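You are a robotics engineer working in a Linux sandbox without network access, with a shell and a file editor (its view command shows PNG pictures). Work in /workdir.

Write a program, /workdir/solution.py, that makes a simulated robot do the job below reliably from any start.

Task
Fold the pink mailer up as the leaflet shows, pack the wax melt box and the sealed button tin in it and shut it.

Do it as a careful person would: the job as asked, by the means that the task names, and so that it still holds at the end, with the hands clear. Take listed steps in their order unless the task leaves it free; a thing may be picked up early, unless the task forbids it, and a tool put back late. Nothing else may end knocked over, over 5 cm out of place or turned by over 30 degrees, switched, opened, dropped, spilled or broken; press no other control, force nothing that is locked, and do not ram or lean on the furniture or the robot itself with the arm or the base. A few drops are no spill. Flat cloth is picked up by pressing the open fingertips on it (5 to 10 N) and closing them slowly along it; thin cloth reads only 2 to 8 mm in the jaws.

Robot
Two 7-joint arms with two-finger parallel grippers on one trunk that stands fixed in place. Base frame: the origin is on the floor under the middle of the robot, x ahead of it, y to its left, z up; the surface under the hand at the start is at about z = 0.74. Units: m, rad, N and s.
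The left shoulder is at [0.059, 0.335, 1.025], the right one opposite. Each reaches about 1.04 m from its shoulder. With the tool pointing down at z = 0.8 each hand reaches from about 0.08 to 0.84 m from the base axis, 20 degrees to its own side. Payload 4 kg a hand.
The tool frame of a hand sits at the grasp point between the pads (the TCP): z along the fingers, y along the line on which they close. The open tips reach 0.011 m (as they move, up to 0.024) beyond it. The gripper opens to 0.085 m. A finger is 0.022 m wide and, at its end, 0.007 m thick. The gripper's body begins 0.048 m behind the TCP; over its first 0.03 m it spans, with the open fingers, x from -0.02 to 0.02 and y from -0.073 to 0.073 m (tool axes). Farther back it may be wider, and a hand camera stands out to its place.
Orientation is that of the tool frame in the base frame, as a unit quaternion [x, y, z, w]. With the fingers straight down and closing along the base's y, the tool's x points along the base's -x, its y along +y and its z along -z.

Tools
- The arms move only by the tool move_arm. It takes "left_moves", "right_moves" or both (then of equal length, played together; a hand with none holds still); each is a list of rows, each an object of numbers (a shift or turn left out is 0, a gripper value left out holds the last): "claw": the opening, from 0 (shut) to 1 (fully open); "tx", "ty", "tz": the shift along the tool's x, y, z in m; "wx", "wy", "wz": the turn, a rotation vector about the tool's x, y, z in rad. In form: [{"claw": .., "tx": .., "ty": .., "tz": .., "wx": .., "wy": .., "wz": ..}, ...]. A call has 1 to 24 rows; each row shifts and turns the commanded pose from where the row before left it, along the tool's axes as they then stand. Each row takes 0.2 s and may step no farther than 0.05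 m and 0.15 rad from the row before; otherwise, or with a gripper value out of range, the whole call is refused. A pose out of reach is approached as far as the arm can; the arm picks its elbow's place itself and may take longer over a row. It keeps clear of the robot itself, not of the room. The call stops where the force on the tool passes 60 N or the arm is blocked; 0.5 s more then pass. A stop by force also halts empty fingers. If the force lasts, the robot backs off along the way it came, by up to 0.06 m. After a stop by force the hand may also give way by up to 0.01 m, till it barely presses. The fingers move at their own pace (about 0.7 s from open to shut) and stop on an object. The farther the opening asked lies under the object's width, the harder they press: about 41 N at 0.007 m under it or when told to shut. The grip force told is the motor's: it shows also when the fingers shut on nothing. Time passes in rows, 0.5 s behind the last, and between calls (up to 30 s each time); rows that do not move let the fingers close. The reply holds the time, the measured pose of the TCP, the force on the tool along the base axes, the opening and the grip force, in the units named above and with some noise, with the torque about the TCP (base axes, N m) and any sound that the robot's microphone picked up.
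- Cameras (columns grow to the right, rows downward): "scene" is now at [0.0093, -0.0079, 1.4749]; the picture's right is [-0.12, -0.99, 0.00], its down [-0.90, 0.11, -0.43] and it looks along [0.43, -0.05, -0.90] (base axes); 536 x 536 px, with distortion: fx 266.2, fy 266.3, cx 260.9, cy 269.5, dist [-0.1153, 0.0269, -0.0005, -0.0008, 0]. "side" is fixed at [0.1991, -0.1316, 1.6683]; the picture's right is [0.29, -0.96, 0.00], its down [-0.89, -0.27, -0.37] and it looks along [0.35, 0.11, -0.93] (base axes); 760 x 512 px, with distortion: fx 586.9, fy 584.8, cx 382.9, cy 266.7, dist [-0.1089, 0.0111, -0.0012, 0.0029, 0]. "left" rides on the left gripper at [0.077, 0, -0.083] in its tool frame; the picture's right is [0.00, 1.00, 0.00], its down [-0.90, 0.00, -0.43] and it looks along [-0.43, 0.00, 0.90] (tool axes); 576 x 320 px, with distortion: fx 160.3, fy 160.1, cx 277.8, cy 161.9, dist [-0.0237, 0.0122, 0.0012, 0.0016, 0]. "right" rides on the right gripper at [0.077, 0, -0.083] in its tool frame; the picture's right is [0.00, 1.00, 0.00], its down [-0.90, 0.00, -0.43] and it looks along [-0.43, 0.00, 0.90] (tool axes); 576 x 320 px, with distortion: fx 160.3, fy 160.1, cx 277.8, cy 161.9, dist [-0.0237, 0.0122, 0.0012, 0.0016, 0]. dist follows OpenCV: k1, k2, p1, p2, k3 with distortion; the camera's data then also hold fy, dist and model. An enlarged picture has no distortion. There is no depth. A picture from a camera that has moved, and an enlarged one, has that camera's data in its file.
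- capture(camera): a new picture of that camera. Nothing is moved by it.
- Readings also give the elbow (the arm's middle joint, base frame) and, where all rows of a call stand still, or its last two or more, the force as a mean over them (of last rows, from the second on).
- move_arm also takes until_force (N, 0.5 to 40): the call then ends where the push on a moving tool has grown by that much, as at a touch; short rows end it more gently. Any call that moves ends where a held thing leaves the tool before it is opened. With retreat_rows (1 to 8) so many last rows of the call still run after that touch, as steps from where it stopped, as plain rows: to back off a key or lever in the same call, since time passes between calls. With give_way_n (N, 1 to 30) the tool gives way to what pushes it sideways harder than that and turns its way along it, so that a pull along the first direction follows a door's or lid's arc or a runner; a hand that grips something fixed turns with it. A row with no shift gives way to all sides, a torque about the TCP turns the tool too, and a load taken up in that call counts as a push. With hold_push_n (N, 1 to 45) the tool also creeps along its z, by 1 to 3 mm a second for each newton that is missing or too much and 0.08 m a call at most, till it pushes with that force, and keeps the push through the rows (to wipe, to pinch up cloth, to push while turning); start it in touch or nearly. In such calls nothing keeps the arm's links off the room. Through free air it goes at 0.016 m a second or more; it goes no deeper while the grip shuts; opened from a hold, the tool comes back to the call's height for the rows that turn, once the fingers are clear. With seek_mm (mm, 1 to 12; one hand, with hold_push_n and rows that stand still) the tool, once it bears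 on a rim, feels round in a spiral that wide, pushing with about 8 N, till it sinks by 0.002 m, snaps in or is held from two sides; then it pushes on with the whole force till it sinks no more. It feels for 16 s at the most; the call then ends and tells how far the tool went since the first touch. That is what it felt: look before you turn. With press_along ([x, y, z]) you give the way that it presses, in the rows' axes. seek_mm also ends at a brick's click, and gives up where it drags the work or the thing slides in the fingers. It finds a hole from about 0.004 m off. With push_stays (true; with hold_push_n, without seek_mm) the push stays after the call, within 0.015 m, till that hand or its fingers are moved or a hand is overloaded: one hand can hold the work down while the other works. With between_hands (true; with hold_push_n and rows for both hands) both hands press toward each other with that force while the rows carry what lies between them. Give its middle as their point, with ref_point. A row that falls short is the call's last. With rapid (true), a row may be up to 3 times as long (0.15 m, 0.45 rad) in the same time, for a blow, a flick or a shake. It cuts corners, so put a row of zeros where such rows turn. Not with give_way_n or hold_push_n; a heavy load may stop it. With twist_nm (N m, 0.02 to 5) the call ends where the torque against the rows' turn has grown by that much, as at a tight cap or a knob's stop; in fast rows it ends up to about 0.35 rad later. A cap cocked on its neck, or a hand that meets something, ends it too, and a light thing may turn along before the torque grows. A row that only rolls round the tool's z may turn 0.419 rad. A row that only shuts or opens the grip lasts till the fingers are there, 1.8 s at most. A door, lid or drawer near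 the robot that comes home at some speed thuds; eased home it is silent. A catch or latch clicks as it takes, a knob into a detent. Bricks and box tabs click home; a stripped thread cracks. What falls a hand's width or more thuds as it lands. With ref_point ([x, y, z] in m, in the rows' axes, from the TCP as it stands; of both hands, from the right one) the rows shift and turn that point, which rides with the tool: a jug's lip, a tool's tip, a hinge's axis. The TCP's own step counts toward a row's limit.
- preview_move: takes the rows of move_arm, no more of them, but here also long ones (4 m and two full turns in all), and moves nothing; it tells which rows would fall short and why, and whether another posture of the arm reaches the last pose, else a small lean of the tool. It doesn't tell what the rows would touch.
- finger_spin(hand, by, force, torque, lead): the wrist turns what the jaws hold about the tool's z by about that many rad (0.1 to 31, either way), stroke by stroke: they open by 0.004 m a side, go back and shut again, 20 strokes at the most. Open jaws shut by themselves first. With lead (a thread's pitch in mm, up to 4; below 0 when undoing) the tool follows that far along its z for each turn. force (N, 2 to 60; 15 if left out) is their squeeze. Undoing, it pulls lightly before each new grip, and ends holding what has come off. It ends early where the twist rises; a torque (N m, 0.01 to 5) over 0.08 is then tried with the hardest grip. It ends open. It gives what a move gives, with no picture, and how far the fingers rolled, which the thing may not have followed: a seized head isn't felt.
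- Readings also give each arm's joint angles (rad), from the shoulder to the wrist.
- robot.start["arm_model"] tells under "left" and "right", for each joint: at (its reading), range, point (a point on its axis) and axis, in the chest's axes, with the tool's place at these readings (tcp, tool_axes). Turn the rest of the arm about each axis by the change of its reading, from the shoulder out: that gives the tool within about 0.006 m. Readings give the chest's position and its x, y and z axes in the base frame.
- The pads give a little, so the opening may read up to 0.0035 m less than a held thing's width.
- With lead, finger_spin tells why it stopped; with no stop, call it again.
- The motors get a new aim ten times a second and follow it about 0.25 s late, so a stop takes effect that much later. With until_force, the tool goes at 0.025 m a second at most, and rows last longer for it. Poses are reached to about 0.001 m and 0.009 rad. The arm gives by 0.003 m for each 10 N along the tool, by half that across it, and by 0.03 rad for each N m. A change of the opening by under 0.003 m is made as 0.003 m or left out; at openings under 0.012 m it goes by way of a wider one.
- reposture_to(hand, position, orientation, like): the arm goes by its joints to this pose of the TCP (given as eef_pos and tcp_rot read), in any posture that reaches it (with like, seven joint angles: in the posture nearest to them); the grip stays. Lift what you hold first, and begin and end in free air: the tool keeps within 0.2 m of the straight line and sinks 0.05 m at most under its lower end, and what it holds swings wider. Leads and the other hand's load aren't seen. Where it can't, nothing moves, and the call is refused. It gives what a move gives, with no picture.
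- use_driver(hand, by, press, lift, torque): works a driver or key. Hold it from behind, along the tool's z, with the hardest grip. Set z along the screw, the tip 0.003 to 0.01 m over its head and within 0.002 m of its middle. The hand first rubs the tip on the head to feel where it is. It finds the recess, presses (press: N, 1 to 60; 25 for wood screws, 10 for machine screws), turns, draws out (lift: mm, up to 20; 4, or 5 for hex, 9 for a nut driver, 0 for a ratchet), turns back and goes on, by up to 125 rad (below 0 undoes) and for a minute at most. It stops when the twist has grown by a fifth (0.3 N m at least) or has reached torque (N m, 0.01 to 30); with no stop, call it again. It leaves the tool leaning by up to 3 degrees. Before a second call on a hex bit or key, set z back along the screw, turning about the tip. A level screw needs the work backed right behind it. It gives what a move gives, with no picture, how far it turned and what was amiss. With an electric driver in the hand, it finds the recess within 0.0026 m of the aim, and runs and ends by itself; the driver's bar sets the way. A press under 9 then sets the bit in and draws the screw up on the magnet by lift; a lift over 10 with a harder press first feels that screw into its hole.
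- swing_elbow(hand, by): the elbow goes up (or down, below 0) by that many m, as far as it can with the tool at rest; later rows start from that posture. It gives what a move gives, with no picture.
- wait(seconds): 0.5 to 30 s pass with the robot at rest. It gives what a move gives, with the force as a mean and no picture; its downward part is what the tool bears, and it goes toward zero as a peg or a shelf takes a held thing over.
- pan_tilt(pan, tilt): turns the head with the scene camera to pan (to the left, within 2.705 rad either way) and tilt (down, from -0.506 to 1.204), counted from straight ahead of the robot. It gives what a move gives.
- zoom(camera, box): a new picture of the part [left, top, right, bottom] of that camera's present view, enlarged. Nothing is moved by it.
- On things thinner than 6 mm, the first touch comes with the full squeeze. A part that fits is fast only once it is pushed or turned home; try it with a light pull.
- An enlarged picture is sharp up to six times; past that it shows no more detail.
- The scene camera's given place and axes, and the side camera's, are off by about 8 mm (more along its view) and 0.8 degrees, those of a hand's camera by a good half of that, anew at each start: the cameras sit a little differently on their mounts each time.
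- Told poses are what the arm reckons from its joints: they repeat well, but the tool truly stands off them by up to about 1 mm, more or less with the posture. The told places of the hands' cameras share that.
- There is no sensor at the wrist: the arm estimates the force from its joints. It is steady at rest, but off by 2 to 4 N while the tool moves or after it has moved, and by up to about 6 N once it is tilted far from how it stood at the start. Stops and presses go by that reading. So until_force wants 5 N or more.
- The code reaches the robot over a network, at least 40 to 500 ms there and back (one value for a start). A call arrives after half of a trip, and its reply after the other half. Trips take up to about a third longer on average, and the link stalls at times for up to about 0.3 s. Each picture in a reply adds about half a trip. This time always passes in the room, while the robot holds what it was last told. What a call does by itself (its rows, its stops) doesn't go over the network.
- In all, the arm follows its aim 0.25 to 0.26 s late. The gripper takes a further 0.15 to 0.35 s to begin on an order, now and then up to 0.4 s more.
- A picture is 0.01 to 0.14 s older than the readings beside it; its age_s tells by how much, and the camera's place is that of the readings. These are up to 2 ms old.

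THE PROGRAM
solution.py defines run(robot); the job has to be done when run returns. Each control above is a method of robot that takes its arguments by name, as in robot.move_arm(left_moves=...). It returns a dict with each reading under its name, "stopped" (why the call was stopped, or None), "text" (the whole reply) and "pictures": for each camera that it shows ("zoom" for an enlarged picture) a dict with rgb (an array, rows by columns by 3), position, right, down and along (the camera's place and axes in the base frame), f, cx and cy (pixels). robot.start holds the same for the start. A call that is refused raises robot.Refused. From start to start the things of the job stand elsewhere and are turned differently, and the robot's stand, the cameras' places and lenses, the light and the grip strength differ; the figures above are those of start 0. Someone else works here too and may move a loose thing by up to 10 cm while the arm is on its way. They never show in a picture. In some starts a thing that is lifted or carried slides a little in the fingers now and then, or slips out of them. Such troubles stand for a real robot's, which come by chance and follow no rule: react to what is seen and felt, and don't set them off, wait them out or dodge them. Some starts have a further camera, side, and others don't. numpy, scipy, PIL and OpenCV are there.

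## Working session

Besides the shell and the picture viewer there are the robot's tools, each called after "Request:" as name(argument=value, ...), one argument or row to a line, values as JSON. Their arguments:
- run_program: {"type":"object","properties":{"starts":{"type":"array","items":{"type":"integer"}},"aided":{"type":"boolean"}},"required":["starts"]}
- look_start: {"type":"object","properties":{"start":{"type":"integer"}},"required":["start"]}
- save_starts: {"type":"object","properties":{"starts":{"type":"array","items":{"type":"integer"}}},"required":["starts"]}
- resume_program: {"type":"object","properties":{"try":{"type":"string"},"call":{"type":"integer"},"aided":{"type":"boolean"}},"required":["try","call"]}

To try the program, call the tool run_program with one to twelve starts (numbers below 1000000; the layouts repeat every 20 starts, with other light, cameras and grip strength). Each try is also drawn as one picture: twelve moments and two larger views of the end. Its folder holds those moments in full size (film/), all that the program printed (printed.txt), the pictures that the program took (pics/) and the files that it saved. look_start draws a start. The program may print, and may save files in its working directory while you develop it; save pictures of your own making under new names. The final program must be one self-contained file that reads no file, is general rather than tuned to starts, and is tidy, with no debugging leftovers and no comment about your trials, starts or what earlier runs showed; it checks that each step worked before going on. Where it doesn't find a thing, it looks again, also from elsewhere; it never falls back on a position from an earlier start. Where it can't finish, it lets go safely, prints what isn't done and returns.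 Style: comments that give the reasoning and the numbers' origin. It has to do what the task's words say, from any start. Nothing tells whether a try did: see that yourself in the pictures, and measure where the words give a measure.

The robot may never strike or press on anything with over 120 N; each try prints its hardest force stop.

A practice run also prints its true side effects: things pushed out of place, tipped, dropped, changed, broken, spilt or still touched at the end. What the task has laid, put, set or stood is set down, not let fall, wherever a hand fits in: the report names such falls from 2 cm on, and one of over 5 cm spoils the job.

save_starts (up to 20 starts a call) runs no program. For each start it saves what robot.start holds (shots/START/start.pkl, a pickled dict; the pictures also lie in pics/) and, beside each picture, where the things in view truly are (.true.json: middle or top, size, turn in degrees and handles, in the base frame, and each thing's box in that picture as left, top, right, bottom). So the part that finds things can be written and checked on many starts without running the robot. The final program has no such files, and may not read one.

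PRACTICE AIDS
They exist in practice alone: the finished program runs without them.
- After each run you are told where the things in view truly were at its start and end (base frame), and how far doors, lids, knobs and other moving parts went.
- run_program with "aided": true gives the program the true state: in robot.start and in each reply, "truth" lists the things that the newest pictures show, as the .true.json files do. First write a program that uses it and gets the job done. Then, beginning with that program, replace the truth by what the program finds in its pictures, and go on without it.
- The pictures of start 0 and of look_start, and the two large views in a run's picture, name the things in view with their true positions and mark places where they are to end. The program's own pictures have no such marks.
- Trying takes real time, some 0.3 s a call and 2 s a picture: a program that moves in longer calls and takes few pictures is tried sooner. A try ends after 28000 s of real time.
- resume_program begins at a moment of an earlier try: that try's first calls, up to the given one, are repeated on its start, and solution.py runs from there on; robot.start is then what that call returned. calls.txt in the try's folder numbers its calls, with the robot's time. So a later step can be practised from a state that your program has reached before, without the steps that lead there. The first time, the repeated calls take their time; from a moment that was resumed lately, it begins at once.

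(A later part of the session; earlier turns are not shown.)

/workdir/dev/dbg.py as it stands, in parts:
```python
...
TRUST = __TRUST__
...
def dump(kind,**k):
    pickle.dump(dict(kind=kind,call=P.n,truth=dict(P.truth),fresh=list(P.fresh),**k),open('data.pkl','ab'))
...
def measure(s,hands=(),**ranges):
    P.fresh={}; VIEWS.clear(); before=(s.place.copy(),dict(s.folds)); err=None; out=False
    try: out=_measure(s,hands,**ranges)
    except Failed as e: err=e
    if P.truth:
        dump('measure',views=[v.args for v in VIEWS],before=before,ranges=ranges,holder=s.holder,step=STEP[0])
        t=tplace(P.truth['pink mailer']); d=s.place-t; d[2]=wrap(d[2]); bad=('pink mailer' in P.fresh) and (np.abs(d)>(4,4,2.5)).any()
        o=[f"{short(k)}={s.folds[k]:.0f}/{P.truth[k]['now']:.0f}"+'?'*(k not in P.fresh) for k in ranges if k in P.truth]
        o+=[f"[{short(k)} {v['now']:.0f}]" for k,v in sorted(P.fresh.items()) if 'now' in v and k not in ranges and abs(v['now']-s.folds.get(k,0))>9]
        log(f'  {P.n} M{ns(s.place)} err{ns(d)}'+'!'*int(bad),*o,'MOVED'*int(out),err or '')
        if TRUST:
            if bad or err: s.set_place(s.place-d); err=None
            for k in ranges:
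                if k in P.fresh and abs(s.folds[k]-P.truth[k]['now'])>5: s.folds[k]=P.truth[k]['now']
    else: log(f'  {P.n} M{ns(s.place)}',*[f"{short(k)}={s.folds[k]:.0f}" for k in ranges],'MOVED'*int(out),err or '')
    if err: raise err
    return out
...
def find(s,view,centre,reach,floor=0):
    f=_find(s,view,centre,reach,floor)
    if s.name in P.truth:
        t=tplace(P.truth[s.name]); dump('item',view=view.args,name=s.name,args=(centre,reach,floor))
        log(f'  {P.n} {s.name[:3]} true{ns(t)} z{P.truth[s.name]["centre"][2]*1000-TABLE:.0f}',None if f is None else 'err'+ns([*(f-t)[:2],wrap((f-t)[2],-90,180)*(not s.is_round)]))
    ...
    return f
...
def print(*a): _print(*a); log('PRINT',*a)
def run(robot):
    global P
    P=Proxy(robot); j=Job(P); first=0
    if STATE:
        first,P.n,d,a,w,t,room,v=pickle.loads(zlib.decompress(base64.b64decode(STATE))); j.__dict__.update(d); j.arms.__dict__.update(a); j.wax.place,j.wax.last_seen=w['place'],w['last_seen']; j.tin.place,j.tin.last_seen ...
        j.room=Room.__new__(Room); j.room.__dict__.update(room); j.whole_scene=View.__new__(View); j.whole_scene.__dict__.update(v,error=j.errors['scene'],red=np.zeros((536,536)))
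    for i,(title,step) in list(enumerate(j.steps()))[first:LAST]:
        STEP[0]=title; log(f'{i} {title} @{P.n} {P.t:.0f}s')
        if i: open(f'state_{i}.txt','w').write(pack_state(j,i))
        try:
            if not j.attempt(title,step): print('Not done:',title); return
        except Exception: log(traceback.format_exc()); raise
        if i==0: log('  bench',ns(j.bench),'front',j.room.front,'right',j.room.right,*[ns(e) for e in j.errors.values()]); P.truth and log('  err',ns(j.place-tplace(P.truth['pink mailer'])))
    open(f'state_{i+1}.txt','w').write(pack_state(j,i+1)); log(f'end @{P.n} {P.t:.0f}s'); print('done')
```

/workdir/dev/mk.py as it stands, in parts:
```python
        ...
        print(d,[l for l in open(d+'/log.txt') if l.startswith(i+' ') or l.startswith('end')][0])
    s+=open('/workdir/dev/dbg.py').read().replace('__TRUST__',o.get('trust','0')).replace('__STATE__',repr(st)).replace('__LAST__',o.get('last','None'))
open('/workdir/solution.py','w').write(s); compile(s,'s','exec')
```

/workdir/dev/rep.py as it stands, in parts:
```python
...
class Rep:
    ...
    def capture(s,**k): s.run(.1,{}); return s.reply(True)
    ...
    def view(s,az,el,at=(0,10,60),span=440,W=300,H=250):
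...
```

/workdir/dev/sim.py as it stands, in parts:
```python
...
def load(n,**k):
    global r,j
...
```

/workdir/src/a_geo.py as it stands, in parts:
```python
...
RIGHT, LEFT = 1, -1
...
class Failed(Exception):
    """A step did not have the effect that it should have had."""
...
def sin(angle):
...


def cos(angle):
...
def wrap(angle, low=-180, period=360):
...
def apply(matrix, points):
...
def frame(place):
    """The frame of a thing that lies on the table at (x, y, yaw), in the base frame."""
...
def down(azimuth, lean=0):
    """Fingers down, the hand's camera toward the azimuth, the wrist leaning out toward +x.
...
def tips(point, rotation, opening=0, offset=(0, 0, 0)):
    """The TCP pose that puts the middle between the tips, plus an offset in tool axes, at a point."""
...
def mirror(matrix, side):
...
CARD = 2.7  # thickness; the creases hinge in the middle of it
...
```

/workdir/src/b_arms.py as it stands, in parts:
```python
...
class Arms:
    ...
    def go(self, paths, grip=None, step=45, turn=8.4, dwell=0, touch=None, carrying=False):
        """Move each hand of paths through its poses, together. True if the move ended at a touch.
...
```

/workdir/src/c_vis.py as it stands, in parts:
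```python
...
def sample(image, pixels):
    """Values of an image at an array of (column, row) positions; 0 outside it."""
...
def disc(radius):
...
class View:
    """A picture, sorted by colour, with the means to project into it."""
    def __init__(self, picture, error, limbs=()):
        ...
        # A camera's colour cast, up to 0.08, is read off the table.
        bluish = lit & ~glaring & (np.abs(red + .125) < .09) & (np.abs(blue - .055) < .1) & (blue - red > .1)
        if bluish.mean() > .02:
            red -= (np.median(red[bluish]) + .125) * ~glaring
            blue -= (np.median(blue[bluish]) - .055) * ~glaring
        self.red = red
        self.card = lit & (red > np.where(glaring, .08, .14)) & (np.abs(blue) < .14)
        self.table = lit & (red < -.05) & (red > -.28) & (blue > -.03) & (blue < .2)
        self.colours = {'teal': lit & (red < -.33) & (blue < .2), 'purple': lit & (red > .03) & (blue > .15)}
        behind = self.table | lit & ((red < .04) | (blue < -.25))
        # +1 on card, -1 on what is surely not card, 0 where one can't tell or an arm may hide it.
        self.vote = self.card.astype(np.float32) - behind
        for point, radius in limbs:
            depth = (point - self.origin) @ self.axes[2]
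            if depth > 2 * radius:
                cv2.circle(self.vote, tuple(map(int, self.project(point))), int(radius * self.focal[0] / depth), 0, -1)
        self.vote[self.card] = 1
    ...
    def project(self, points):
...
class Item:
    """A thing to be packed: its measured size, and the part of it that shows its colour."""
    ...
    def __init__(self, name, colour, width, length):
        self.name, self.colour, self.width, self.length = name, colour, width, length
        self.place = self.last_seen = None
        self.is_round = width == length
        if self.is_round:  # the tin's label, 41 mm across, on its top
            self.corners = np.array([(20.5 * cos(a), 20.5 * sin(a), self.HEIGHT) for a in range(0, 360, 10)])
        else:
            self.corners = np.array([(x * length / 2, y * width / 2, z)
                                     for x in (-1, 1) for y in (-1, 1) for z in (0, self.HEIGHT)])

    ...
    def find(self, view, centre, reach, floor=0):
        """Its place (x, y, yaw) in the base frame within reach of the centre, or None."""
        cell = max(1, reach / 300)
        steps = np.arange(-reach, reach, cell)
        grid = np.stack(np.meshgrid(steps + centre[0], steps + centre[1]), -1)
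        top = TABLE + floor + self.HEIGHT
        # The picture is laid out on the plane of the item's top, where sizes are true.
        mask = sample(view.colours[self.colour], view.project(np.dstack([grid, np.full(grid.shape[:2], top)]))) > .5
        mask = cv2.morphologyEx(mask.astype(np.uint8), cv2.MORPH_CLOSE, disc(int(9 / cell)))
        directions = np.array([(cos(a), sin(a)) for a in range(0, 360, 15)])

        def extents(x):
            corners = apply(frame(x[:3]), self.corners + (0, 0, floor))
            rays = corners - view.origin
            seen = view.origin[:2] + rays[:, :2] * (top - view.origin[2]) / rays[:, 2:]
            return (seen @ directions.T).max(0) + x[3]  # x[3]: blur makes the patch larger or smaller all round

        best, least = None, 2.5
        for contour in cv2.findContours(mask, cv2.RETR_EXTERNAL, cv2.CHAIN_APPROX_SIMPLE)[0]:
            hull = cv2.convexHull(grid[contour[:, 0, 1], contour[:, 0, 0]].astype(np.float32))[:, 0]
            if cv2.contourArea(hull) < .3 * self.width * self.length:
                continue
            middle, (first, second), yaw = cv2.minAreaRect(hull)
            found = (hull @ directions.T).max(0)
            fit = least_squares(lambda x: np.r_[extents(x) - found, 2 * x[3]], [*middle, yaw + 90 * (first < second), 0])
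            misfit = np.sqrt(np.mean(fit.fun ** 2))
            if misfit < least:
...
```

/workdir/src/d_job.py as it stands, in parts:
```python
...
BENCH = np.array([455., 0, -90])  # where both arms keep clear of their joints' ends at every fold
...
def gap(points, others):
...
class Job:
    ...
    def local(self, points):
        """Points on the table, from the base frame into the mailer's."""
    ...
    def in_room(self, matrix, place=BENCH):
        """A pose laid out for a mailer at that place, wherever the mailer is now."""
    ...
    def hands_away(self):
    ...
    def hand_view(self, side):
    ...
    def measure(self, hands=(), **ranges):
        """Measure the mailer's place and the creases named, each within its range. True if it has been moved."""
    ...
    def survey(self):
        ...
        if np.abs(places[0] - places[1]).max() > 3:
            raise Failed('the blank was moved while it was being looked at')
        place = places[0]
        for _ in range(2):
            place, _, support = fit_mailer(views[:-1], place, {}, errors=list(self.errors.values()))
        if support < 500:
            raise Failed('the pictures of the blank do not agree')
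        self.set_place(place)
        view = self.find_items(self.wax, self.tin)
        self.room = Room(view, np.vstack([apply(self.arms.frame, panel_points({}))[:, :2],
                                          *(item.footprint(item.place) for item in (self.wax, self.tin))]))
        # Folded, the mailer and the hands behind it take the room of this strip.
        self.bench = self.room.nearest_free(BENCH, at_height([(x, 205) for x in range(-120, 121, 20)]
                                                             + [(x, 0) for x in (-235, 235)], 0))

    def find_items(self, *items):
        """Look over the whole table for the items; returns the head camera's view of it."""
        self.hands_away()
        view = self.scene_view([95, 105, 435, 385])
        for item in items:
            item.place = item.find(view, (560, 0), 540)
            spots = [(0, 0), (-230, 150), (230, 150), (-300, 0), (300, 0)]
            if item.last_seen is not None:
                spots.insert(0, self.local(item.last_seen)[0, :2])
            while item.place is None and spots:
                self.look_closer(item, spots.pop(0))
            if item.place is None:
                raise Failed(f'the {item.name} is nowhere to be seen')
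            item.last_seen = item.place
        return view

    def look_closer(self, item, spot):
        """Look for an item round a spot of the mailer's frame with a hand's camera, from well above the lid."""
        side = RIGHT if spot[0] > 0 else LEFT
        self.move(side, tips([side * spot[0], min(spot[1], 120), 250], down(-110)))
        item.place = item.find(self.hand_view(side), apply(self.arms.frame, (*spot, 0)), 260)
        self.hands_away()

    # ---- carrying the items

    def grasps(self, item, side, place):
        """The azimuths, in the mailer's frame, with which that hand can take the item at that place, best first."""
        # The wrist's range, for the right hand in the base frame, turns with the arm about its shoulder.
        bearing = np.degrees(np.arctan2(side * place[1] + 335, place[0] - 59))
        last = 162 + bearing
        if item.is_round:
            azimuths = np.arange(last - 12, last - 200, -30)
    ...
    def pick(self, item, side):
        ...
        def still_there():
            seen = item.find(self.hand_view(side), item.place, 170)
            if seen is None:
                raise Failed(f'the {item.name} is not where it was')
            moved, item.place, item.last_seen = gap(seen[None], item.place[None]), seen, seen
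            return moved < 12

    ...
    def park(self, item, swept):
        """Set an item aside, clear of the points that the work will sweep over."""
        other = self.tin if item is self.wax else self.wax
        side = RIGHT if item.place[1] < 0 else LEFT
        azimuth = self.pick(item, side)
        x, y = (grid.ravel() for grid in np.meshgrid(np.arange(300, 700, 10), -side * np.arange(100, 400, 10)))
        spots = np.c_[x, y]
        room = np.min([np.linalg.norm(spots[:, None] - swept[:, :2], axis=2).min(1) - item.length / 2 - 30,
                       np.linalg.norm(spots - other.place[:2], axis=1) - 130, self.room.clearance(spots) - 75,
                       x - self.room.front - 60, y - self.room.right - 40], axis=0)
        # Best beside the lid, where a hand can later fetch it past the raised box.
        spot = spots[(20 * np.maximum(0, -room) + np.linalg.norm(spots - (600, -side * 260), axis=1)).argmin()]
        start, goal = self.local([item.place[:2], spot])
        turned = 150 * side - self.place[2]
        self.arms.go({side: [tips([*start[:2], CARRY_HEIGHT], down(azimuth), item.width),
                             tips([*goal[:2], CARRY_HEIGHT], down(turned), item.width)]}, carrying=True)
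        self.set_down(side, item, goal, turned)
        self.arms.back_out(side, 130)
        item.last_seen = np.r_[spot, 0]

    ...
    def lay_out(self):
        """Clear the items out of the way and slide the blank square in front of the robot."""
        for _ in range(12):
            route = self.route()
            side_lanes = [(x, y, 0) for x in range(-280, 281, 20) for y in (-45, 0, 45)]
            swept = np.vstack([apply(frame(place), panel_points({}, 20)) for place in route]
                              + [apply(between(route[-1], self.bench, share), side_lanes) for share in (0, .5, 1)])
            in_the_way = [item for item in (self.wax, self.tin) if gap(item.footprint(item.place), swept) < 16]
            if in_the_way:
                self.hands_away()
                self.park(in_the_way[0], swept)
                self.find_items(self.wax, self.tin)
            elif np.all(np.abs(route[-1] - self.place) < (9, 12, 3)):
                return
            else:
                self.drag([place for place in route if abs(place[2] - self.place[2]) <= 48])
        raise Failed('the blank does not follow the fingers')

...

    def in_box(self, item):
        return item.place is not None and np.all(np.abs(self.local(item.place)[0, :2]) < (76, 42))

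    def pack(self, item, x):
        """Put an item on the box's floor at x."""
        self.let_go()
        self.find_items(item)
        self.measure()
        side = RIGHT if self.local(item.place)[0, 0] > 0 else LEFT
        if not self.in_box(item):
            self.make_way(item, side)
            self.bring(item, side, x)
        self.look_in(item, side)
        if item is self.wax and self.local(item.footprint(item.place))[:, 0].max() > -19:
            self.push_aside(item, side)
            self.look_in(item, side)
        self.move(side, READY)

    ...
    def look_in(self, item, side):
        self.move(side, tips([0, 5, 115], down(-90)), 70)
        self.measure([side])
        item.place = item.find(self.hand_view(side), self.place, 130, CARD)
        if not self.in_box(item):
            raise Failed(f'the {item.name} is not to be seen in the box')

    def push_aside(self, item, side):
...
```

Request:
run_program(
  starts=[5,9,16,1],
  aided=true,
)

```text
start 5: the program crashed; ended at 94 s after 50 calls; force stops 0; side effects: none; picture: runs/035_start5/film.png
truly, at the start (base frame, m): pink mailer middle [0.453, -0.127, 0.741], turned -40.0 degrees; wax melt box middle [0.513, 0.176, 0.748], turned -124.0 degrees; pink mailer inside top [0.455, -0.124, 0.743], turned -40.0 degrees; sealed button tin middle [0.731, -0.321, 0.748], turned -84.0 degrees; pink mailer right front ear middle [0.485, -0.264, 0.741], turned to -0.0 degrees (shut 90.0, open 0.0); pink mailer left lid wing middle [0.48, 0.069, 0.741], turned to 0.0 degrees (shut 90.0, open 0.0); pink mailer right outer wall middle [0.549, -0.209, 0.741], turned to -0.0 degrees (shut 90.0, open 0.0); pink mailer front wall middle [0.398, -0.192, 0.741], turned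 to 0.0 degrees (shut 90.0, open 0.0); pink mailer left back ear middle [0.42, 0.009, 0.741], turned to 0.0 degrees (shut 90.0, open 0.0); pink mailer right wall top middle [0.577, -0.232, 0.741], turned to 0.0 degrees (shut 90.0, open 0.0); pink mailer right inner wall middle [0.603, -0.255, 0.741], turned to 0.0 degrees (shut 90.0, open 0.0); pink mailer lid middle [0.561, 0.001, 0.741], turned to -0.0 degrees (shut 90.0, open 0.0); pink mailer tuck flap middle [0.613, 0.062, 0.741], turned to -0.0 degrees (shut 90.0, open 0.0); pink mailer left wall top middle [0.329, -0.023, 0.741], turned to 0.0 degrees (shut 90.0, open 0.0); pink mailer right back ear middle [0.593, -0.136, 0.741], turned to 0.0 degrees (shut 90.0, open 0.0); pink mailer left outer wall middle [0.356, -0.046, 0.741], turned to -0.0 degrees (shut 90.0, open 0.0)
truly, at the end (base frame, m): pink mailer middle [0.453, -0.127, 0.741], turned -40.0 degrees; wax melt box middle [0.629, 0.22, 0.748], turned -150.0 degrees; pink mailer inside top [0.455, -0.124, 0.743], turned -40.0 degrees; sealed button tin middle [0.731, -0.321, 0.748], turned -84.0 degrees; corrugated card layer middle [0.379, 0.362, 0.754], turned -90.0 degrees; ribbed drying rack middle [0.421, 0.362, 0.746], turned -90.0 degrees; blue daisy blotter middle [0.462, 0.362, 0.754], turned -90.0 degrees; pink viola blotter middle [0.296, 0.362, 0.754], turned -90.0 degrees; corrugated card layer middle [0.545, 0.362, 0.754], turned -90.0 degrees; pink mailer right front ear middle [0.485, -0.264, 0.741], turned to -0.0 degrees (shut 90.0, open 0.0); brass wing nut middle [0.548, 0.498, 0.757], turned -90.0 degrees; flower press base middle [0.442, 0.57, 0.772], turned -90.0 degrees; pink mailer front wall middle [0.398, -0.192, 0.741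], turned to 0.0 degrees (shut 90.0, open 0.0); steel washer middle [0.548, 0.545, 0.756], turned -90.0 degrees; brass v letter middle [0.54, -0.577, 0.754], turned -90.0 degrees; pink mailer right outer wall middle [0.549, -0.209, 0.741], turned to -0.0 degrees (shut 90.0, open 0.0)
truly, parts that move: pink mailer right front ear turns from 90 (shut) to 0 (open) degrees: -0 at the start, -0 to -0 on the way, -0 at the end; pink mailer left lid wing turns from 90 (shut) to 0 (open) degrees: 0 at the start, 0 to 0 on the way, 0 at the end; pink mailer right outer wall turns from 90 (shut) to 0 (open) degrees: -0 at the start, -0 to -0 on the way, -0 at the end; pink mailer front wall turns from 90 (shut) to 0 (open) degrees: 0 at the start, 0 to 0 on the way, 0 at the end; pink mailer left back ear turns from 90 (shut) to 0 (open) degrees: 0 at the start, 0 to 0 on the way, 0 at the end; pink mailer right wall top turns from 90 (shut) to 0 (open) degrees: 0 at the start, 0 to 0 on the way, 0 at the end; pink mailer right inner wall turns from 90 (shut) to 0 (open) degrees: 0 at the start, 0 to 0 on the way, 0 at the end; pink mailer lid turns from 90 (shut) to 0 (open) degrees: -0 at the start, -0 to -0 on the way, -0 at the end
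lay the blank out: a pose is out of reach
Traceback (most recent call last):
  File "solution.py", line 1378, in run
    if not j.attempt(title,step): print('Not done:',title); return
           ~~~~~~~~~^^^^^^^^^^^^
  File "solution.py", line 1276, in attempt
    step()
    ~~~~^^
  File "solution.py", line 831, in lay_out
    in_the_way = [item for item in (self.wax, self.tin) if gap(item.footprint(item.place), swept) < 16]
                                                               ~~~~~~~~~~~~~~^^^^^^^^^^^^
  File "solution.py", line 485, in footprint
    return apply(frame(place), at_height(rim, 0))[:, :2]
                 ~~~~~^^^^^^^
  File "solution.py", line 63, in frame
    return pose((place[0], place[1], TABLE), rot(z=place[2]))
                 ~~~~~^^^
TypeError: 'NoneType' object is not subscriptable

start 9: the program ran to its end; ended at 253 s after 136 calls; force stops 0; side effects: none; picture: runs/035_start9/film.png
truly, at the start (base frame, m): pink mailer middle [0.468, -0.027, 0.741], turned 39.0 degrees; wax melt box middle [0.608, 0.234, 0.748], turned 159.0 degrees; pink mailer inside top [0.465, -0.024, 0.743], turned 39.0 degrees; sealed button tin middle [0.584, -0.243, 0.748], turned -40.0 degrees; pink mailer right lid wing middle [0.443, 0.17, 0.741], turned to 0.0 degrees (shut 90.0, open 0.0); pink mailer right back ear middle [0.503, 0.109, 0.741], turned to 0.0 degrees (shut 90.0, open 0.0); pink mailer left front ear middle [0.433, -0.163, 0.741], turned to -0.0 degrees (shut 90.0, open 0.0); pink mailer front wall middle [0.522, -0.093, 0.741], turned to 0.0 degrees (shut 90.0, open 0.0); pink mailer right wall top middle [0.593, 0.076, 0.741], turned to 0.0 degrees (shut 90.0, open 0.0); pink mailer right inner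 wall middle [0.621, 0.098, 0.741], turned to 0.0 degrees (shut 90.0, open 0.0); pink mailer right outer wall middle [0.566, 0.053, 0.741], turned to -0.0 degrees (shut 90.0, open 0.0); pink mailer lid middle [0.361, 0.103, 0.741], turned to -0.0 degrees (shut 90.0, open 0.0); pink mailer tuck flap middle [0.311, 0.165, 0.741], turned to -0.0 degrees (shut 90.0, open 0.0); pink mailer left outer wall middle [0.37, -0.107, 0.741], turned to -0.0 degrees (shut 90.0, open 0.0); pink mailer back wall middle [0.414, 0.039, 0.741], turned to -0.0 degrees (shut 90.0, open 0.0); pink mailer left wall top middle [0.343, -0.13, 0.741], turned to 0.0 degrees (shut 90.0, open 0.0)
truly, at the end (base frame, m): pink mailer middle [0.468, -0.027, 0.741], turned 39.0 degrees; wax melt box middle [0.608, 0.234, 0.748], turned 159.0 degrees; pink mailer inside top [0.465, -0.024, 0.743], turned 39.0 degrees; sealed button tin middle [0.584, -0.243, 0.748], turned -40.0 degrees; corrugated card layer middle [0.379, 0.462, 0.754], turned -90.0 degrees; ribbed drying rack middle [0.42, 0.462, 0.746], turned -90.0 degrees; blue daisy blotter middle [0.462, 0.462, 0.754], turned -90.0 degrees; pink viola blotter middle [0.296, 0.462, 0.754], turned -90.0 degrees; brass v letter middle [0.54, -0.477, 0.754], turned -90.0 degrees; corrugated card layer middle [0.545, 0.462, 0.754], turned -90.0 degrees; brass k letter middle [0.54, -0.527, 0.754], turned -90.0 degrees; pink mailer right lid wing middle [0.443, 0.17, 0.741], turned to 0.0 degrees (shut 90.0, open 0.0); brass diamond ornament middle [0.606, -0.477, 0.754], turned -90.0 degrees; pink mailer left front ear middle [0.433, -0.163, 0.741], turned to -0.0 degrees (shut 90.0, open 0.0); pink mailer tuck flap middle [0.311, 0.165, 0.741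], turned to -0.0 degrees (shut 90.0, open 0.0); pink mailer left inner wall middle [0.315, -0.152, 0.741], turned to 0.0 degrees (shut 90.0, open 0.0)
truly, parts that move: pink mailer right lid wing turns from 90 (shut) to 0 (open) degrees: 0 at the start, 0 to 0 on the way, 0 at the end; pink mailer right back ear turns from 90 (shut) to 0 (open) degrees: 0 at the start, 0 to 0 on the way, 0 at the end; pink mailer left front ear turns from 90 (shut) to 0 (open) degrees: -0 at the start, -0 to -0 on the way, -0 at the end; pink mailer front wall turns from 90 (shut) to 0 (open) degrees: 0 at the start, 0 to 0 on the way, 0 at the end; pink mailer right wall top turns from 90 (shut) to 0 (open) degrees: 0 at the start, 0 to 0 on the way, 0 at the end; pink mailer right inner wall turns from 90 (shut) to 0 (open) degrees: 0 at the start, 0 to 0 on the way, 0 at the end; pink mailer right outer wall turns from 90 (shut) to 0 (open) degrees: -0 at the start, -0 to -0 on the way, -0 at the end; pink mailer lid turns from 90 (shut) to 0 (open) degrees: -0 at the start, -0 to -0 on the way, -0 at the end
find the mailer and the items: a pose is out of reach
find the mailer and the items: a pose is out of reach
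find the mailer and the items: a pose is out of reach
find the mailer and the items: a pose is out of reach
Not done: find the mailer and the items

start 16: the program ran to its end; ended at 160 s after 89 calls; force stops 0; side effects: order box front is still touched; picture: runs/035_start16/film.png
truly, at the start (base frame, m): pink mailer middle [0.39, 0.067, 0.741], turned -102.0 degrees; wax melt box middle [0.455, 0.369, 0.748], turned 107.0 degrees; pink mailer inside top [0.394, 0.066, 0.743], turned -102.0 degrees; sealed button tin middle [0.501, -0.154, 0.748], turned 51.0 degrees; pink mailer right lid wing middle [0.532, -0.072, 0.741], turned to 0.0 degrees (shut 90.0, open 0.0); pink mailer right back ear middle [0.448, -0.061, 0.741], turned to 0.0 degrees (shut 90.0, open 0.0); pink mailer left inner wall middle [0.431, 0.26, 0.741], turned to 0.0 degrees (shut 90.0, open 0.0); corrugated card layer middle [0.545, 0.562, 0.754], turned -90.0 degrees; pink mailer left wall top middle [0.424, 0.226, 0.741], turned to 0.0 degrees (shut 90.0, open 0.0); pink mailer right inner wall middle [0.348, -0.125, 0.741], turned to 0.0 degrees (shut 90.0, open 0.0); pink mailer right wall top middle [0.356, -0.091, 0.741], turned to 0.0 degrees (shut 90.0, open 0.0); blue daisy blotter middle [0.462, 0.562, 0.754], turned -90.0 degrees; pink mailer right outer wall middle [0.363, -0.056, 0.741], turned to -0.0 degrees (shut 90.0, open 0.0); pink mailer lid middle [0.554, 0.032, 0.741], turned to -0.0 degrees (shut 90.0, open 0.0); pink mailer tuck flap middle [0.632, 0.015, 0.741], turned to -0.0 degrees (shut 90.0, open 0.0); pink mailer back wall middle [0.473, 0.049, 0.741], turned to -0.0 degrees (shut 90.0, open 0.0)
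truly, at the end (base frame, m): pink mailer middle [0.454, 0.001, 0.742], turned -90.0 degrees; wax melt box middle [0.455, 0.369, 0.748], turned 107.0 degrees; pink mailer inside top [0.458, 0.001, 0.743], turned -90.0 degrees; sealed button tin middle [0.62, -0.18, 0.748], turned 30.0 degrees; pink mailer front wall middle [0.401, 0.002, 0.774], turned to 89.7 degrees (shut 90.0, open 0.0); pink mailer left front ear middle [0.402, 0.115, 0.773], turned to -0.5 degrees (shut 90.0, open 0.0); pink mailer right wall top middle [0.453, -0.16, 0.742], turned to -0.0 degrees (shut 90.0, open 0.0); pink mailer right inner wall middle [0.452, -0.196, 0.742], turned to 0.0 degrees (shut 90.0, open 0.0); pink mailer right front ear middle [0.4, -0.111, 0.773], turned to -0.7 degrees (shut 90.0, open 0.0); pink mailer right outer wall middle [0.453, -0.125, 0.742], turned to 0.0 degrees (shut 90.0, open 0.0); pink mailer right back ear middle [0.518, -0.11, 0.771], turned to -21.7 degrees (shut 90.0, open 0.0); pink mailer right lid wing middle [0.539, -0.105, 0.85], turned to 0.8 degrees (shut 90.0, open 0.0); pink mailer back wall middle [0.51, 0.001, 0.774], turned to 82.9 degrees (shut 90.0, open 0.0); pink mailer left outer wall middle [0.454, 0.127, 0.742], turned to 0.1 degrees (shut 90.0, open 0.0); pink mailer left back ear middle [0.519, 0.112, 0.771], turned to -21.7 degrees (shut 90.0, open 0.0); pink mailer left wall top middle [0.455, 0.163, 0.742], turned to 1.2 degrees (shut 90.0, open 0.0)
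truly, parts that move: pink mailer right lid wing turns from 90 (shut) to 0 (open) degrees: 0 at the start, 0 to 5.4 on the way, 0.8 at the end; pink mailer right back ear turns from 90 (shut) to 0 (open) degrees: 0 at the start, -45.1 to 0 on the way, -21.7 at the end; pink mailer left inner wall turns from 90 (shut) to 0 (open) degrees: 0 at the start, 0 to 0 on the way, 0 at the end; pink mailer left wall top turns from 90 (shut) to 0 (open) degrees: 0 at the start, 0 to 6.4 on the way, 1.2 at the end; pink mailer right inner wall turns from 90 (shut) to 0 (open) degrees: 0 at the start, 0 to 0 on the way, 0 at the end; pink mailer right wall top turns from 90 (shut) to 0 (open) degrees: 0 at the start, 0 to 0 on the way, -0 at the end; pink mailer right outer wall turns from 90 (shut) to 0 (open) degrees: -0 at the start, -0 to 0.1 on the way, 0 at the end; pink mailer lid turns from 90 (shut) to 0 (open) degrees: -0 at the start, -50.9 to -0 on the way, -23.6 at the end
done

start 1: the program ran to its end; ended at 252 s after 148 calls; force stops 0; side effects: none; picture: runs/035_start1/film.png
truly, at the start (base frame, m): pink mailer middle [0.338, -0.014, 0.741], turned -67.0 degrees; wax melt box middle [0.642, 0.285, 0.748], turned -62.0 degrees; pink mailer inside top [0.342, -0.012, 0.743], turned -67.0 degrees; sealed button tin middle [0.59, -0.238, 0.748], turned -53.0 degrees; pink mailer right inner wall middle [0.414, -0.196, 0.741], turned to 0.0 degrees (shut 90.0, open 0.0); pink mailer left lid wing middle [0.453, 0.148, 0.741], turned to 0.0 degrees (shut 90.0, open 0.0); pink mailer right wall top middle [0.4, -0.163, 0.741], turned to 0.0 degrees (shut 90.0, open 0.0); pink mailer right outer wall middle [0.386, -0.13, 0.741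], turned to -0.0 degrees (shut 90.0, open 0.0); pink mailer right back ear middle [0.459, -0.086, 0.741], turned to 0.0 degrees (shut 90.0, open 0.0); pink mailer left back ear middle [0.372, 0.122, 0.741], turned to 0.0 degrees (shut 90.0, open 0.0); pink mailer tuck flap middle [0.567, 0.081, 0.741], turned to -0.0 degrees (shut 90.0, open 0.0); pink mailer lid middle [0.494, 0.051, 0.741], turned to -0.0 degrees (shut 90.0, open 0.0); pink mailer right lid wing middle [0.534, -0.047, 0.741], turned to 0.0 degrees (shut 90.0, open 0.0); pink mailer right front ear middle [0.304, -0.151, 0.741], turned to -0.0 degrees (shut 90.0, open 0.0); blue daisy blotter middle [0.462, 0.462, 0.754], turned -90.0 degrees; brass v letter middle [0.54, -0.477, 0.754], turned -90.0 degrees
truly, at the end (base frame, m): pink mailer middle [0.338, -0.014, 0.741], turned -67.0 degrees; wax melt box middle [0.642, 0.285, 0.748], turned -62.0 degrees; pink mailer inside top [0.342, -0.012, 0.743], turned -67.0 degrees; sealed button tin middle [0.59, -0.238, 0.748], turned -53.0 degrees; corrugated card layer middle [0.379, 0.462, 0.754], turned -90.0 degrees; ribbed drying rack middle [0.42, 0.462, 0.746], turned -90.0 degrees; blue daisy blotter middle [0.462, 0.462, 0.754], turned -90.0 degrees; pink viola blotter middle [0.296, 0.462, 0.754], turned -90.0 degrees; brass v letter middle [0.54, -0.477, 0.754], turned -90.0 degrees; corrugated card layer middle [0.545, 0.462, 0.754], turned -90.0 degrees; pink mailer right inner wall middle [0.414, -0.196, 0.741], turned to 0.0 degrees (shut 90.0, open 0.0); brass k letter middle [0.54, -0.527, 0.754], turned -90.0 degrees; pink mailer right wall top middle [0.4, -0.163, 0.741], turned to 0.0 degrees (shut 90.0, open 0.0); brass diamond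 ornament middle [0.606, -0.477, 0.754], turned -90.0 degrees; pink mailer left lid wing middle [0.453, 0.148, 0.741], turned to 0.0 degrees (shut 90.0, open 0.0); pink mailer right front ear middle [0.304, -0.151, 0.741], turned to -0.0 degrees (shut 90.0, open 0.0)
truly, parts that move: pink mailer right inner wall turns from 90 (shut) to 0 (open) degrees: 0 at the start, 0 to 0 on the way, 0 at the end; pink mailer left lid wing turns from 90 (shut) to 0 (open) degrees: 0 at the start, 0 to 0 on the way, 0 at the end; pink mailer right wall top turns from 90 (shut) to 0 (open) degrees: 0 at the start, 0 to 0 on the way, 0 at the end; pink mailer right outer wall turns from 90 (shut) to 0 (open) degrees: -0 at the start, -0 to -0 on the way, -0 at the end; pink mailer right back ear turns from 90 (shut) to 0 (open) degrees: 0 at the start, 0 to 0 on the way, 0 at the end; pink mailer left back ear turns from 90 (shut) to 0 (open) degrees: 0 at the start, 0 to 0 on the way, 0 at the end; pink mailer tuck flap turns from 90 (shut) to 0 (open) degrees: -0 at the start, -0 to -0 on the way, -0 at the end; pink mailer lid turns from 90 (shut) to 0 (open) degrees: -0 at the start, -0 to -0 on the way, -0 at the end
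find the mailer and the items: the wax melt box is nowhere to be seen
find the mailer and the items: the wax melt box is nowhere to be seen
find the mailer and the items: the wax melt box is nowhere to be seen
find the mailer and the items: the wax melt box is nowhere to be seen
Not done: find the mailer and the items
```

```bash
cd /workdir && for s in 16 5; do echo == $s; cut -c1-190 runs/035_start$s/log.txt | head -42; done; for s in 9 1; do echo == $s; cut -c1-190 runs/035_start$s/log.txt | head -12; done
```

```text
== 16
0 find the mailer and the items @0 0s
  19 wax true(455,369,107) z8 err(1.7,-2.5,0.3)
  19 but true(501,-154,51) z8 err(0.8,0.5,0.0)
  bench (455,0.0,-90) front 220 right -220 (-1.8,-4.4,0.5,0.4,0.1,0.8) (-0.4,-0.9,1.2,0.0,0.1,-0.2) (-2.3,5.9,-6.9,0.3,0.3,0.2)
  err (0.6,0.8,-0.4)
1 lay the blank out @19 43s
  20 park 
  22 but true(501,-154,51) z8 err(1.1,1.2,-0.0)
  24 but true(501,-154,51) z8 err(0.6,0.9,0.0)
  34 wax true(455,369,107) z8 err(1.7,-2.5,0.3)
  34 but true(620,-180,30) z8 err(0.6,0.4,-0.0)
  34 drag (385,-16,-90)
  36 M(391,68,-102) err(0.7,0.8,-0.4)  
  41 M(386,-2.7,-92) err(1.3,1.3,-0.6) MOVED 
  41 drag (385,-16,-90)
  43 M(386,-2.7,-92) err(1.2,1.3,-0.6)  
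  48 M(386,-13,-90) err(1.0,0.9,-0.2)  
2 fold the front wall @48 78s
  52 M(386,-14,-90) err(0.6,0.4,-0.3) front=1/0  
   55> lF(0.5,5.4,42)
  66 M(385,-13,-90) err(-0.2,1.0,-0.0) front=68/75  
3 fold the back wall @66 110s
  69 M(385,-14,-90) err(0.1,0.2,-0.0)  
  89 M(454,1.2,-91) err(0.4,0.2,-0.6) back=88/83 lid=-39/0? [Lbe -22] [Rbe -22]  
end @89 160s
PRINT done
== 5
0 find the mailer and the items @0 0s
  19 wax true(513,176,-124) z8 err(0.3,-1.3,0.9)
  19 but true(731,-321,-84) z8 err(-1.8,0.8,0.0)
  bench (455,0.0,-90) front 220 right -416 (-3.3,-12,3.5,0.8,-0.5,0.2) (0.7,1.1,3.5,0.3,-0.3,0.1) (1.6,1.6,-11,0.3,-0.2,-0.1)
  err (-0.2,0.3,-0.2)
1 lay the blank out @19 33s
  20 park 
  22 wax true(513,176,-124) z8 err(-0.4,0.8,-0.4)
  24 wax true(513,176,-124) z8 err(-0.1,0.7,0.3)
  34 wax true(629,220,-150) z8 None
  34 look_closer 
  36 wax true(629,220,-150) z8 None
  37 look_closer 
  39 wax true(629,220,-150) z8 None
  40 look_closer 
  42 wax true(629,220,-150) z8 None
  43 look_closer 
   44> right SHORT: row 9 (row 9: joint 6, 7; short by 0.022 m and 0.035 rad)
   45> right SHORT: row 1 (row 1: joint 6, 7; short by 0.02 m and 0.035 rad)
   46> right SHORT: row 1 (row 1: joint 6, 7; short by 0.019 m and 0.035 rad)
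   47> right SHORT: row 1 (row 1: joint 6, 7; short by 0.018 m and 0.035 rad)
PRINT lay the blank out: a pose is out of reach
  47 withdraw 
Traceback (most recent call last):
  File "solution.py", line 1378, in run
    if not j.attempt(title,step): print('Not done:',title); return
           ~~~~~~~~~^^^^^^^^^^^^
  File "solution.py", line 1276, in attempt
    step()
    ~~~~^^
  File "solution.py", line 831, in lay_out
    in_the_way = [item for item in (self.wax, self.tin) if gap(item.footprint(item.place), swept) < 16]
                                                               ~~~~~~~~~~~~~~^^^^^^^^^^^^
  File "solution.py", line 485, in footprint
    return apply(frame(place), at_height(rim, 0))[:, :2]
                 ~~~~~^^^^^^^
  File "solution.py", line 63, in frame
    return pose((place[0], place[1], TABLE), rot(z=place[2]))
                 ~~~~~^^^
TypeError: 'NoneType' object is not subscriptable

== 9
0 find the mailer and the items @0 0s
  19 wax true(608,234,159) z8 None
  19 look_closer 
  21 wax true(608,234,159) z8 None
  22 look_closer 
  24 wax true(608,234,159) z8 None
  25 look_closer 
   27> right SHORT: row 3 (row 3: joint 4; short by 0.02 m and 0.14 rad)
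   28> right SHORT: row 1 (row 1: joint 4; short by 0.019 m and 0.14 rad)
   29> right SHORT: row 1 (row 1: joint 4; short by 0.019 m and 0.122 rad)
   30> right SHORT: row 1 (row 1: joint 4; short by 0.018 m and 0.122 rad)
PRINT find the mailer and the items: a pose is out of reach
== 1
0 find the mailer and the items @0 0s
  19 wax true(642,285,-62) z8 None
  19 look_closer 
  21 wax true(642,285,-62) z8 None
  22 look_closer 
  24 wax true(642,285,-62) z8 None
  25 look_closer 
  27 wax true(642,285,-62) z8 None
  28 look_closer 
  30 wax true(642,285,-62) z8 None
  31 look_closer 
  33 wax true(642,285,-62) z8 None
```

```bash
cd /workdir && python3 - <<'E'
def edit(f,*pairs):
    s=open(f).read()
    for a,b in pairs:
        assert a in s,a
        s=s.replace(a,b)
    open(f,'w').write(s)
s=open('src/c_vis.py').read()
a=s.index("        # The picture is laid out on the plane"); b=s.index("        directions = np.array([(cos(a), sin(a)) for a in range(0, 360, 15)])")
s=s[:a]+'''        # The picture is laid out on the plane of the item's top, where sizes are true.
        pixels = view.project(np.dstack([grid, np.full(grid.shape[:2], top)]))
        coloured, pale = ((sample(view.colours[colour], pixels) > .5).astype(np.uint8) for colour in (self.colour, 'pale'))
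        masks = [cv2.morphologyEx(coloured, cv2.MORPH_CLOSE, disc(int(9 / cell)))]
        if not self.is_round:
            # From afar the thin frame round the wax box's white label is lost, so the label is taken in, too.
            labelled = coloured | pale & (cv2.distanceTransform(1 - coloured, cv2.DIST_L2, 3) < 45 / cell)
            masks.append(cv2.morphologyEx(cv2.morphologyEx(labelled, cv2.MORPH_CLOSE, disc(int(4 / cell))),
                                          cv2.MORPH_OPEN, disc(int(4 / cell))))
'''+s[b:]
open('src/c_vis.py','w').write(s)
edit('src/c_vis.py',
("        for contour in cv2.findContours(mask, cv2.RETR_EXTERNAL, cv2.CHAIN_APPROX_SIMPLE)[0]:","        for contour in (c for mask in masks for c in cv2.findContours(mask, cv2.RETR_EXTERNAL, cv2.CHAIN_APPROX_SIMPLE)[0]):"),
("'purple': lit & (red > .03) & (blue > .15)}","'purple': lit & (red > .03) & (blue > .15),\n                        'pale': (rgb.min(-1) > 100) & (red > -.05) & (blue > -.14) & ~self.card}"),
("        self.name, self.colour, self.width, self.length = name, colour, width, length\n        self.place = self.last_seen = None","        self.name, self.colour, self.width, self.length, self.place = name, colour, width, length, None"))
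s=open('src/d_job.py').read()
a=s.index("        for item in items:\n            item.place = item.find(view"); b=s.index("    # ---- carrying the items")
s=s[:a]+'''        for item in items:
            place = item.find(view, (560, 0), 540)
            # Failing that, the hands' cameras look: first where it last was, then all round and into the box.
            spots = [(LEFT, 260, 100), (RIGHT, 260, 100), (RIGHT, 0, 0), (LEFT, 280, -70), (RIGHT, 280, -70)]
            if item.place is not None:
                spots.sort(key=lambda spot: gap(apply(frame(BENCH), [(spot[0] * spot[1], spot[2], 0)]), item.place[None]))
            while place is None and spots:
                place = self.look_closer(item, *spots.pop(0))
            if place is None:
                raise Failed(f'the {item.name} is nowhere to be seen')
            item.place = place
        return view

    def look_closer(self, item, side, x, y):
        anchor = self.place if 'back' in self.folds else BENCH
        self.arms.go({side: [self.in_room(mirror(tips(point, down(-110)), side), anchor)
                             for point in ([260, -30, 200], [x, y, 150])]}, grip={side: 70})
        place = item.find(self.hand_view(side), apply(frame(anchor), (side * x, y + 30, 0)), 260)
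        self.arms.go({side: self.in_room(mirror(tips([260, -30, 200], down(-110)), side), anchor)})
        self.hands_away()
        return place

'''+s[b:]
open('src/d_job.py','w').write(s)
edit('src/d_job.py',
("moved, item.place, item.last_seen = gap(seen[None], item.place[None]), seen, seen","moved, item.place = gap(seen[None], item.place[None]), seen"),
("item.last_seen = np.r_[spot, 0]","item.place = np.r_[spot, 0]"),
("""        item.place = item.find(self.hand_view(side), self.place, 130, CARD)
        if not self.in_box(item):
            raise Failed(f'the {item.name} is not to be seen in the box')""","""        place = item.find(self.hand_view(side), self.place, 130, CARD)
        if place is None or not self.in_box(place):
            raise Failed(f'the {item.name} is not to be seen in the box')
        item.place = place"""),
("""    def in_box(self, item):
        return item.place is not None and np.all(np.abs(self.local(item.place)[0, :2]) < (76, 42))""","""    def in_box(self, place):
        return np.all(np.abs(self.local(place)[0, :2]) < (76, 42))"""),
("if not self.in_box(item):","if not self.in_box(item.place):"),
("""        for _ in range(12):
            route""","""        self.find_items(self.wax, self.tin)
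        self.measure()
        for _ in range(12):
            route"""))
edit('dev/dbg.py',("j.wax.place,j.wax.last_seen=w['place'],w['last_seen']; j.tin.place,j.tin.last_seen=t['place'],t['last_seen']","j.wax.place=w['place']; j.tin.place=t['place']"),
("    if P.truth:\n        dump('measure'","    if P.truth:\n        if ranges and TRUST:\n            try: P.capture(camera='side')\n            except P.Refused: pass\n        dump('measure'"))
E
cat > dev/data.py <<'E'
import pickle,glob,sys,time
for f in('a_geo','b_arms','c_vis'): exec(open(f'/workdir/src/{f}.py').read())
np.set_printoptions(precision=1,suppress=True,linewidth=200)
def ns(v): return '('+','.join('%.1f'%x if abs(x)<9.95 else '%.0f'%x for x in v)+')'
def tplace(t): return np.array([t['centre'][0]*1000,t['centre'][1]*1000,t['yaw']])
def records(pat,kind):
    for d in sorted(glob.glob(f'/workdir/runs/{pat}/data.pkl')):
        f=open(d,'rb')
        while True:
            try: r=pickle.load(f)
            except EOFError: break
            if r.get('kind')==kind: r['run']=d.split('/')[-2].replace('_start',':'); yield r
ITEMS={'wax melt box':Item('wax melt box','purple',36,78),'button tin':Item('button tin','teal',48,48)}
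E
cat > dev/ti.py <<'E'
exec(open('dev/data.py').read()); last=None; n=0
for r in records(sys.argv[1],'item'):
    it=ITEMS[r['name']]; f=it.find(View(*r['view']),*r['args']); t=tplace(r['truth'][it.name])
    if r['run']!=last: last=r['run']; n=0; print('\n'+last,end=' ')
    n+=1
    if n<int(sys.argv[2]): print(r['call'],it.name[0],'None' if f is None else ns([*(f-t)[:2],wrap((f-t)[2],-90,180)*(not it.is_round)]),end='; ')
E
python3 dev/ti.py '035*' 8; echo; python3 dev/v4.py | cut -c1-170 | grep -v room
```

```text
035:1 19 w (0.6,-0.8,-0.8); 21 w None; 24 w None; 27 w None; 30 w None; 33 w None; 56 w (0.7,-0.3,-1.5); 
035:16 19 w (1.7,-2.5,0.3); 19 b (0.8,0.5,0.0); 22 b (1.1,1.2,-0.0); 24 b (0.6,0.9,0.0); 34 w (1.7,-2.5,0.3); 34 b (0.6,0.4,-0.0); 
035:5 19 w (2.0,-0.9,0.6); 19 b (-1.8,0.8,0.0); 22 w (-0.4,0.8,-0.4); 24 w (0.7,0.8,-0.1); 34 w None; 36 w None; 39 w None; 
035:9 19 w None; 21 w None; 24 w None; 53 w None; 55 w None; 58 w None; 87 w None; 
3 0.87 [-1.  -0.6  0.1] n1380 t0.3,1.3 wax [ -0.6  -2.4 178.6] sea [-0.1  1.1 75.7]
   [-1.9 -0.4 -0.2]   [-1.2 -0.6  0.6]   [-0.8 -1.2  0.3]   [-1.1 -0.6  0.6]   [-0.4  0.1 -0. ]   [-0.7 -0.2 -0. ]   [-0.9 -0.  -0. ]   [-1.7  0.2  0. ]
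4 0.83 [-0.1  0.5 -0.1] n1410 t0.3,1.4 wax [ 2.2 -1.3 -1.3] sea [ -4.3   1.  236.7]
   [ 0.6 -0.3  0.3]   [-0.8 -1.2 -1.2]   [ 1.3 -1.4  0. ]   [ 0.5 -1.  -0.6]   [-0.5  1.1 -0. ]   [-1.3  1.8 -0. ]   [-0.4  1.1  0. ]   [-0.9  1.3 -0. ]
9 1.00 [-0.3  1.8 -0.6] n1224 t0.3,1.6 wax [ 2.1 -2.9 -1.4] sea [ -2.6   0.4 209.7]
   [ 0.4 -0.4 -0.5]   [ 0.6  0.1 -0.7]   [ 0.1 -0.2 -0.9]   [-0.1 -0.4 -1.1]   [-3.1  0.8  0. ]   [-3.4  1.1 -0. ]   [-2.9  1.2  0. ]   [-3.4  0.7  0. ]
12 1.00 [ 1.3  1.6 -0.7] n1229 t0.3,1.4 wax [ 4.1 -0.2  1.7] sea [-1.3  1.1 76.1]
   [ 0.6  0.4 -0.2]   [1.2 1.4 0.1]   [-0.7  0.8  0.2]   [-0.1  1.4  0.1]   [-0.7  2.1 -0. ]   [-0.7  2.6  0. ]   [ 0.2  2.6 -0. ]   [-0.4  3.  -0. ]
16 0.92 [ 0.9  0.8 -0.4] n1303 t0.3,1.3 wax [ 1.5 -2.2  1. ] sea [ 0.7  0.7 48.8]
   [-0.5 -1.6  0.3]   [-1.  -1.   0.3]   [-1.  -1.4  0.5]   [-1.4 -1.5  0.7]   [0.8 1.4 0. ]   [0.8 1.2 0. ]   [ 1.5  2.  -0. ]   [1.2 1.8 0. ]
18 0.99 [ 1.  -1.   0.7] n1350 t0.3,1.6 wax [  0.1   0.4 178.4] sea [  2.5   1.8 131. ]
   [ 2.1 -3.   0.3]   [ 0.8 -2.6  0.2]   [-0.1 -2.9  0.7]   [ 0.5 -3.1  0.4]   [ 3.   1.6 -0. ]   [ 2.4  1.5 -0. ]   [ 3.  1. -0.]   [ 2.8  1.4 -0. ]
```

```bash
cd /workdir && cat > dev/v5.py <<'E'
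exec(open('dev/data.py').read()); ims=[]
for r in records(sys.argv[1],'item'):
    if (r['run'],r['call']) not in eval(sys.argv[2]) or r['name'][0]!=sys.argv[3]: continue
    v=View(*r['view']); c=np.array(r['truth'][r['name']]['centre'])*1000; uv=v.project(c); k=int(max(12,70*v.focal[0]/np.linalg.norm(c-v.origin)))
    ims.append(np.vstack([cv2.resize(cv2.getRectSubPix(im,(2*k,2*k),tuple(map(float,uv))),(180,180),interpolation=cv2.INTER_NEAREST) for im in(r['view'][0]['rgb'],(np.dstack([v.colours['purple'],v.card,v.table])*255+v.colours['pale'][...,None]*100).clip(0,255).astype(np.uint8))]))
cv2.imwrite('dev/v.png',np.hstack(ims)[:,:,::-1])
E
python3 dev/v5.py '035*' "[('035:1',19),('035:1',24),('035:5',34),('035:5',36),('035:9',19)]" w
```

```text
(no output)
```

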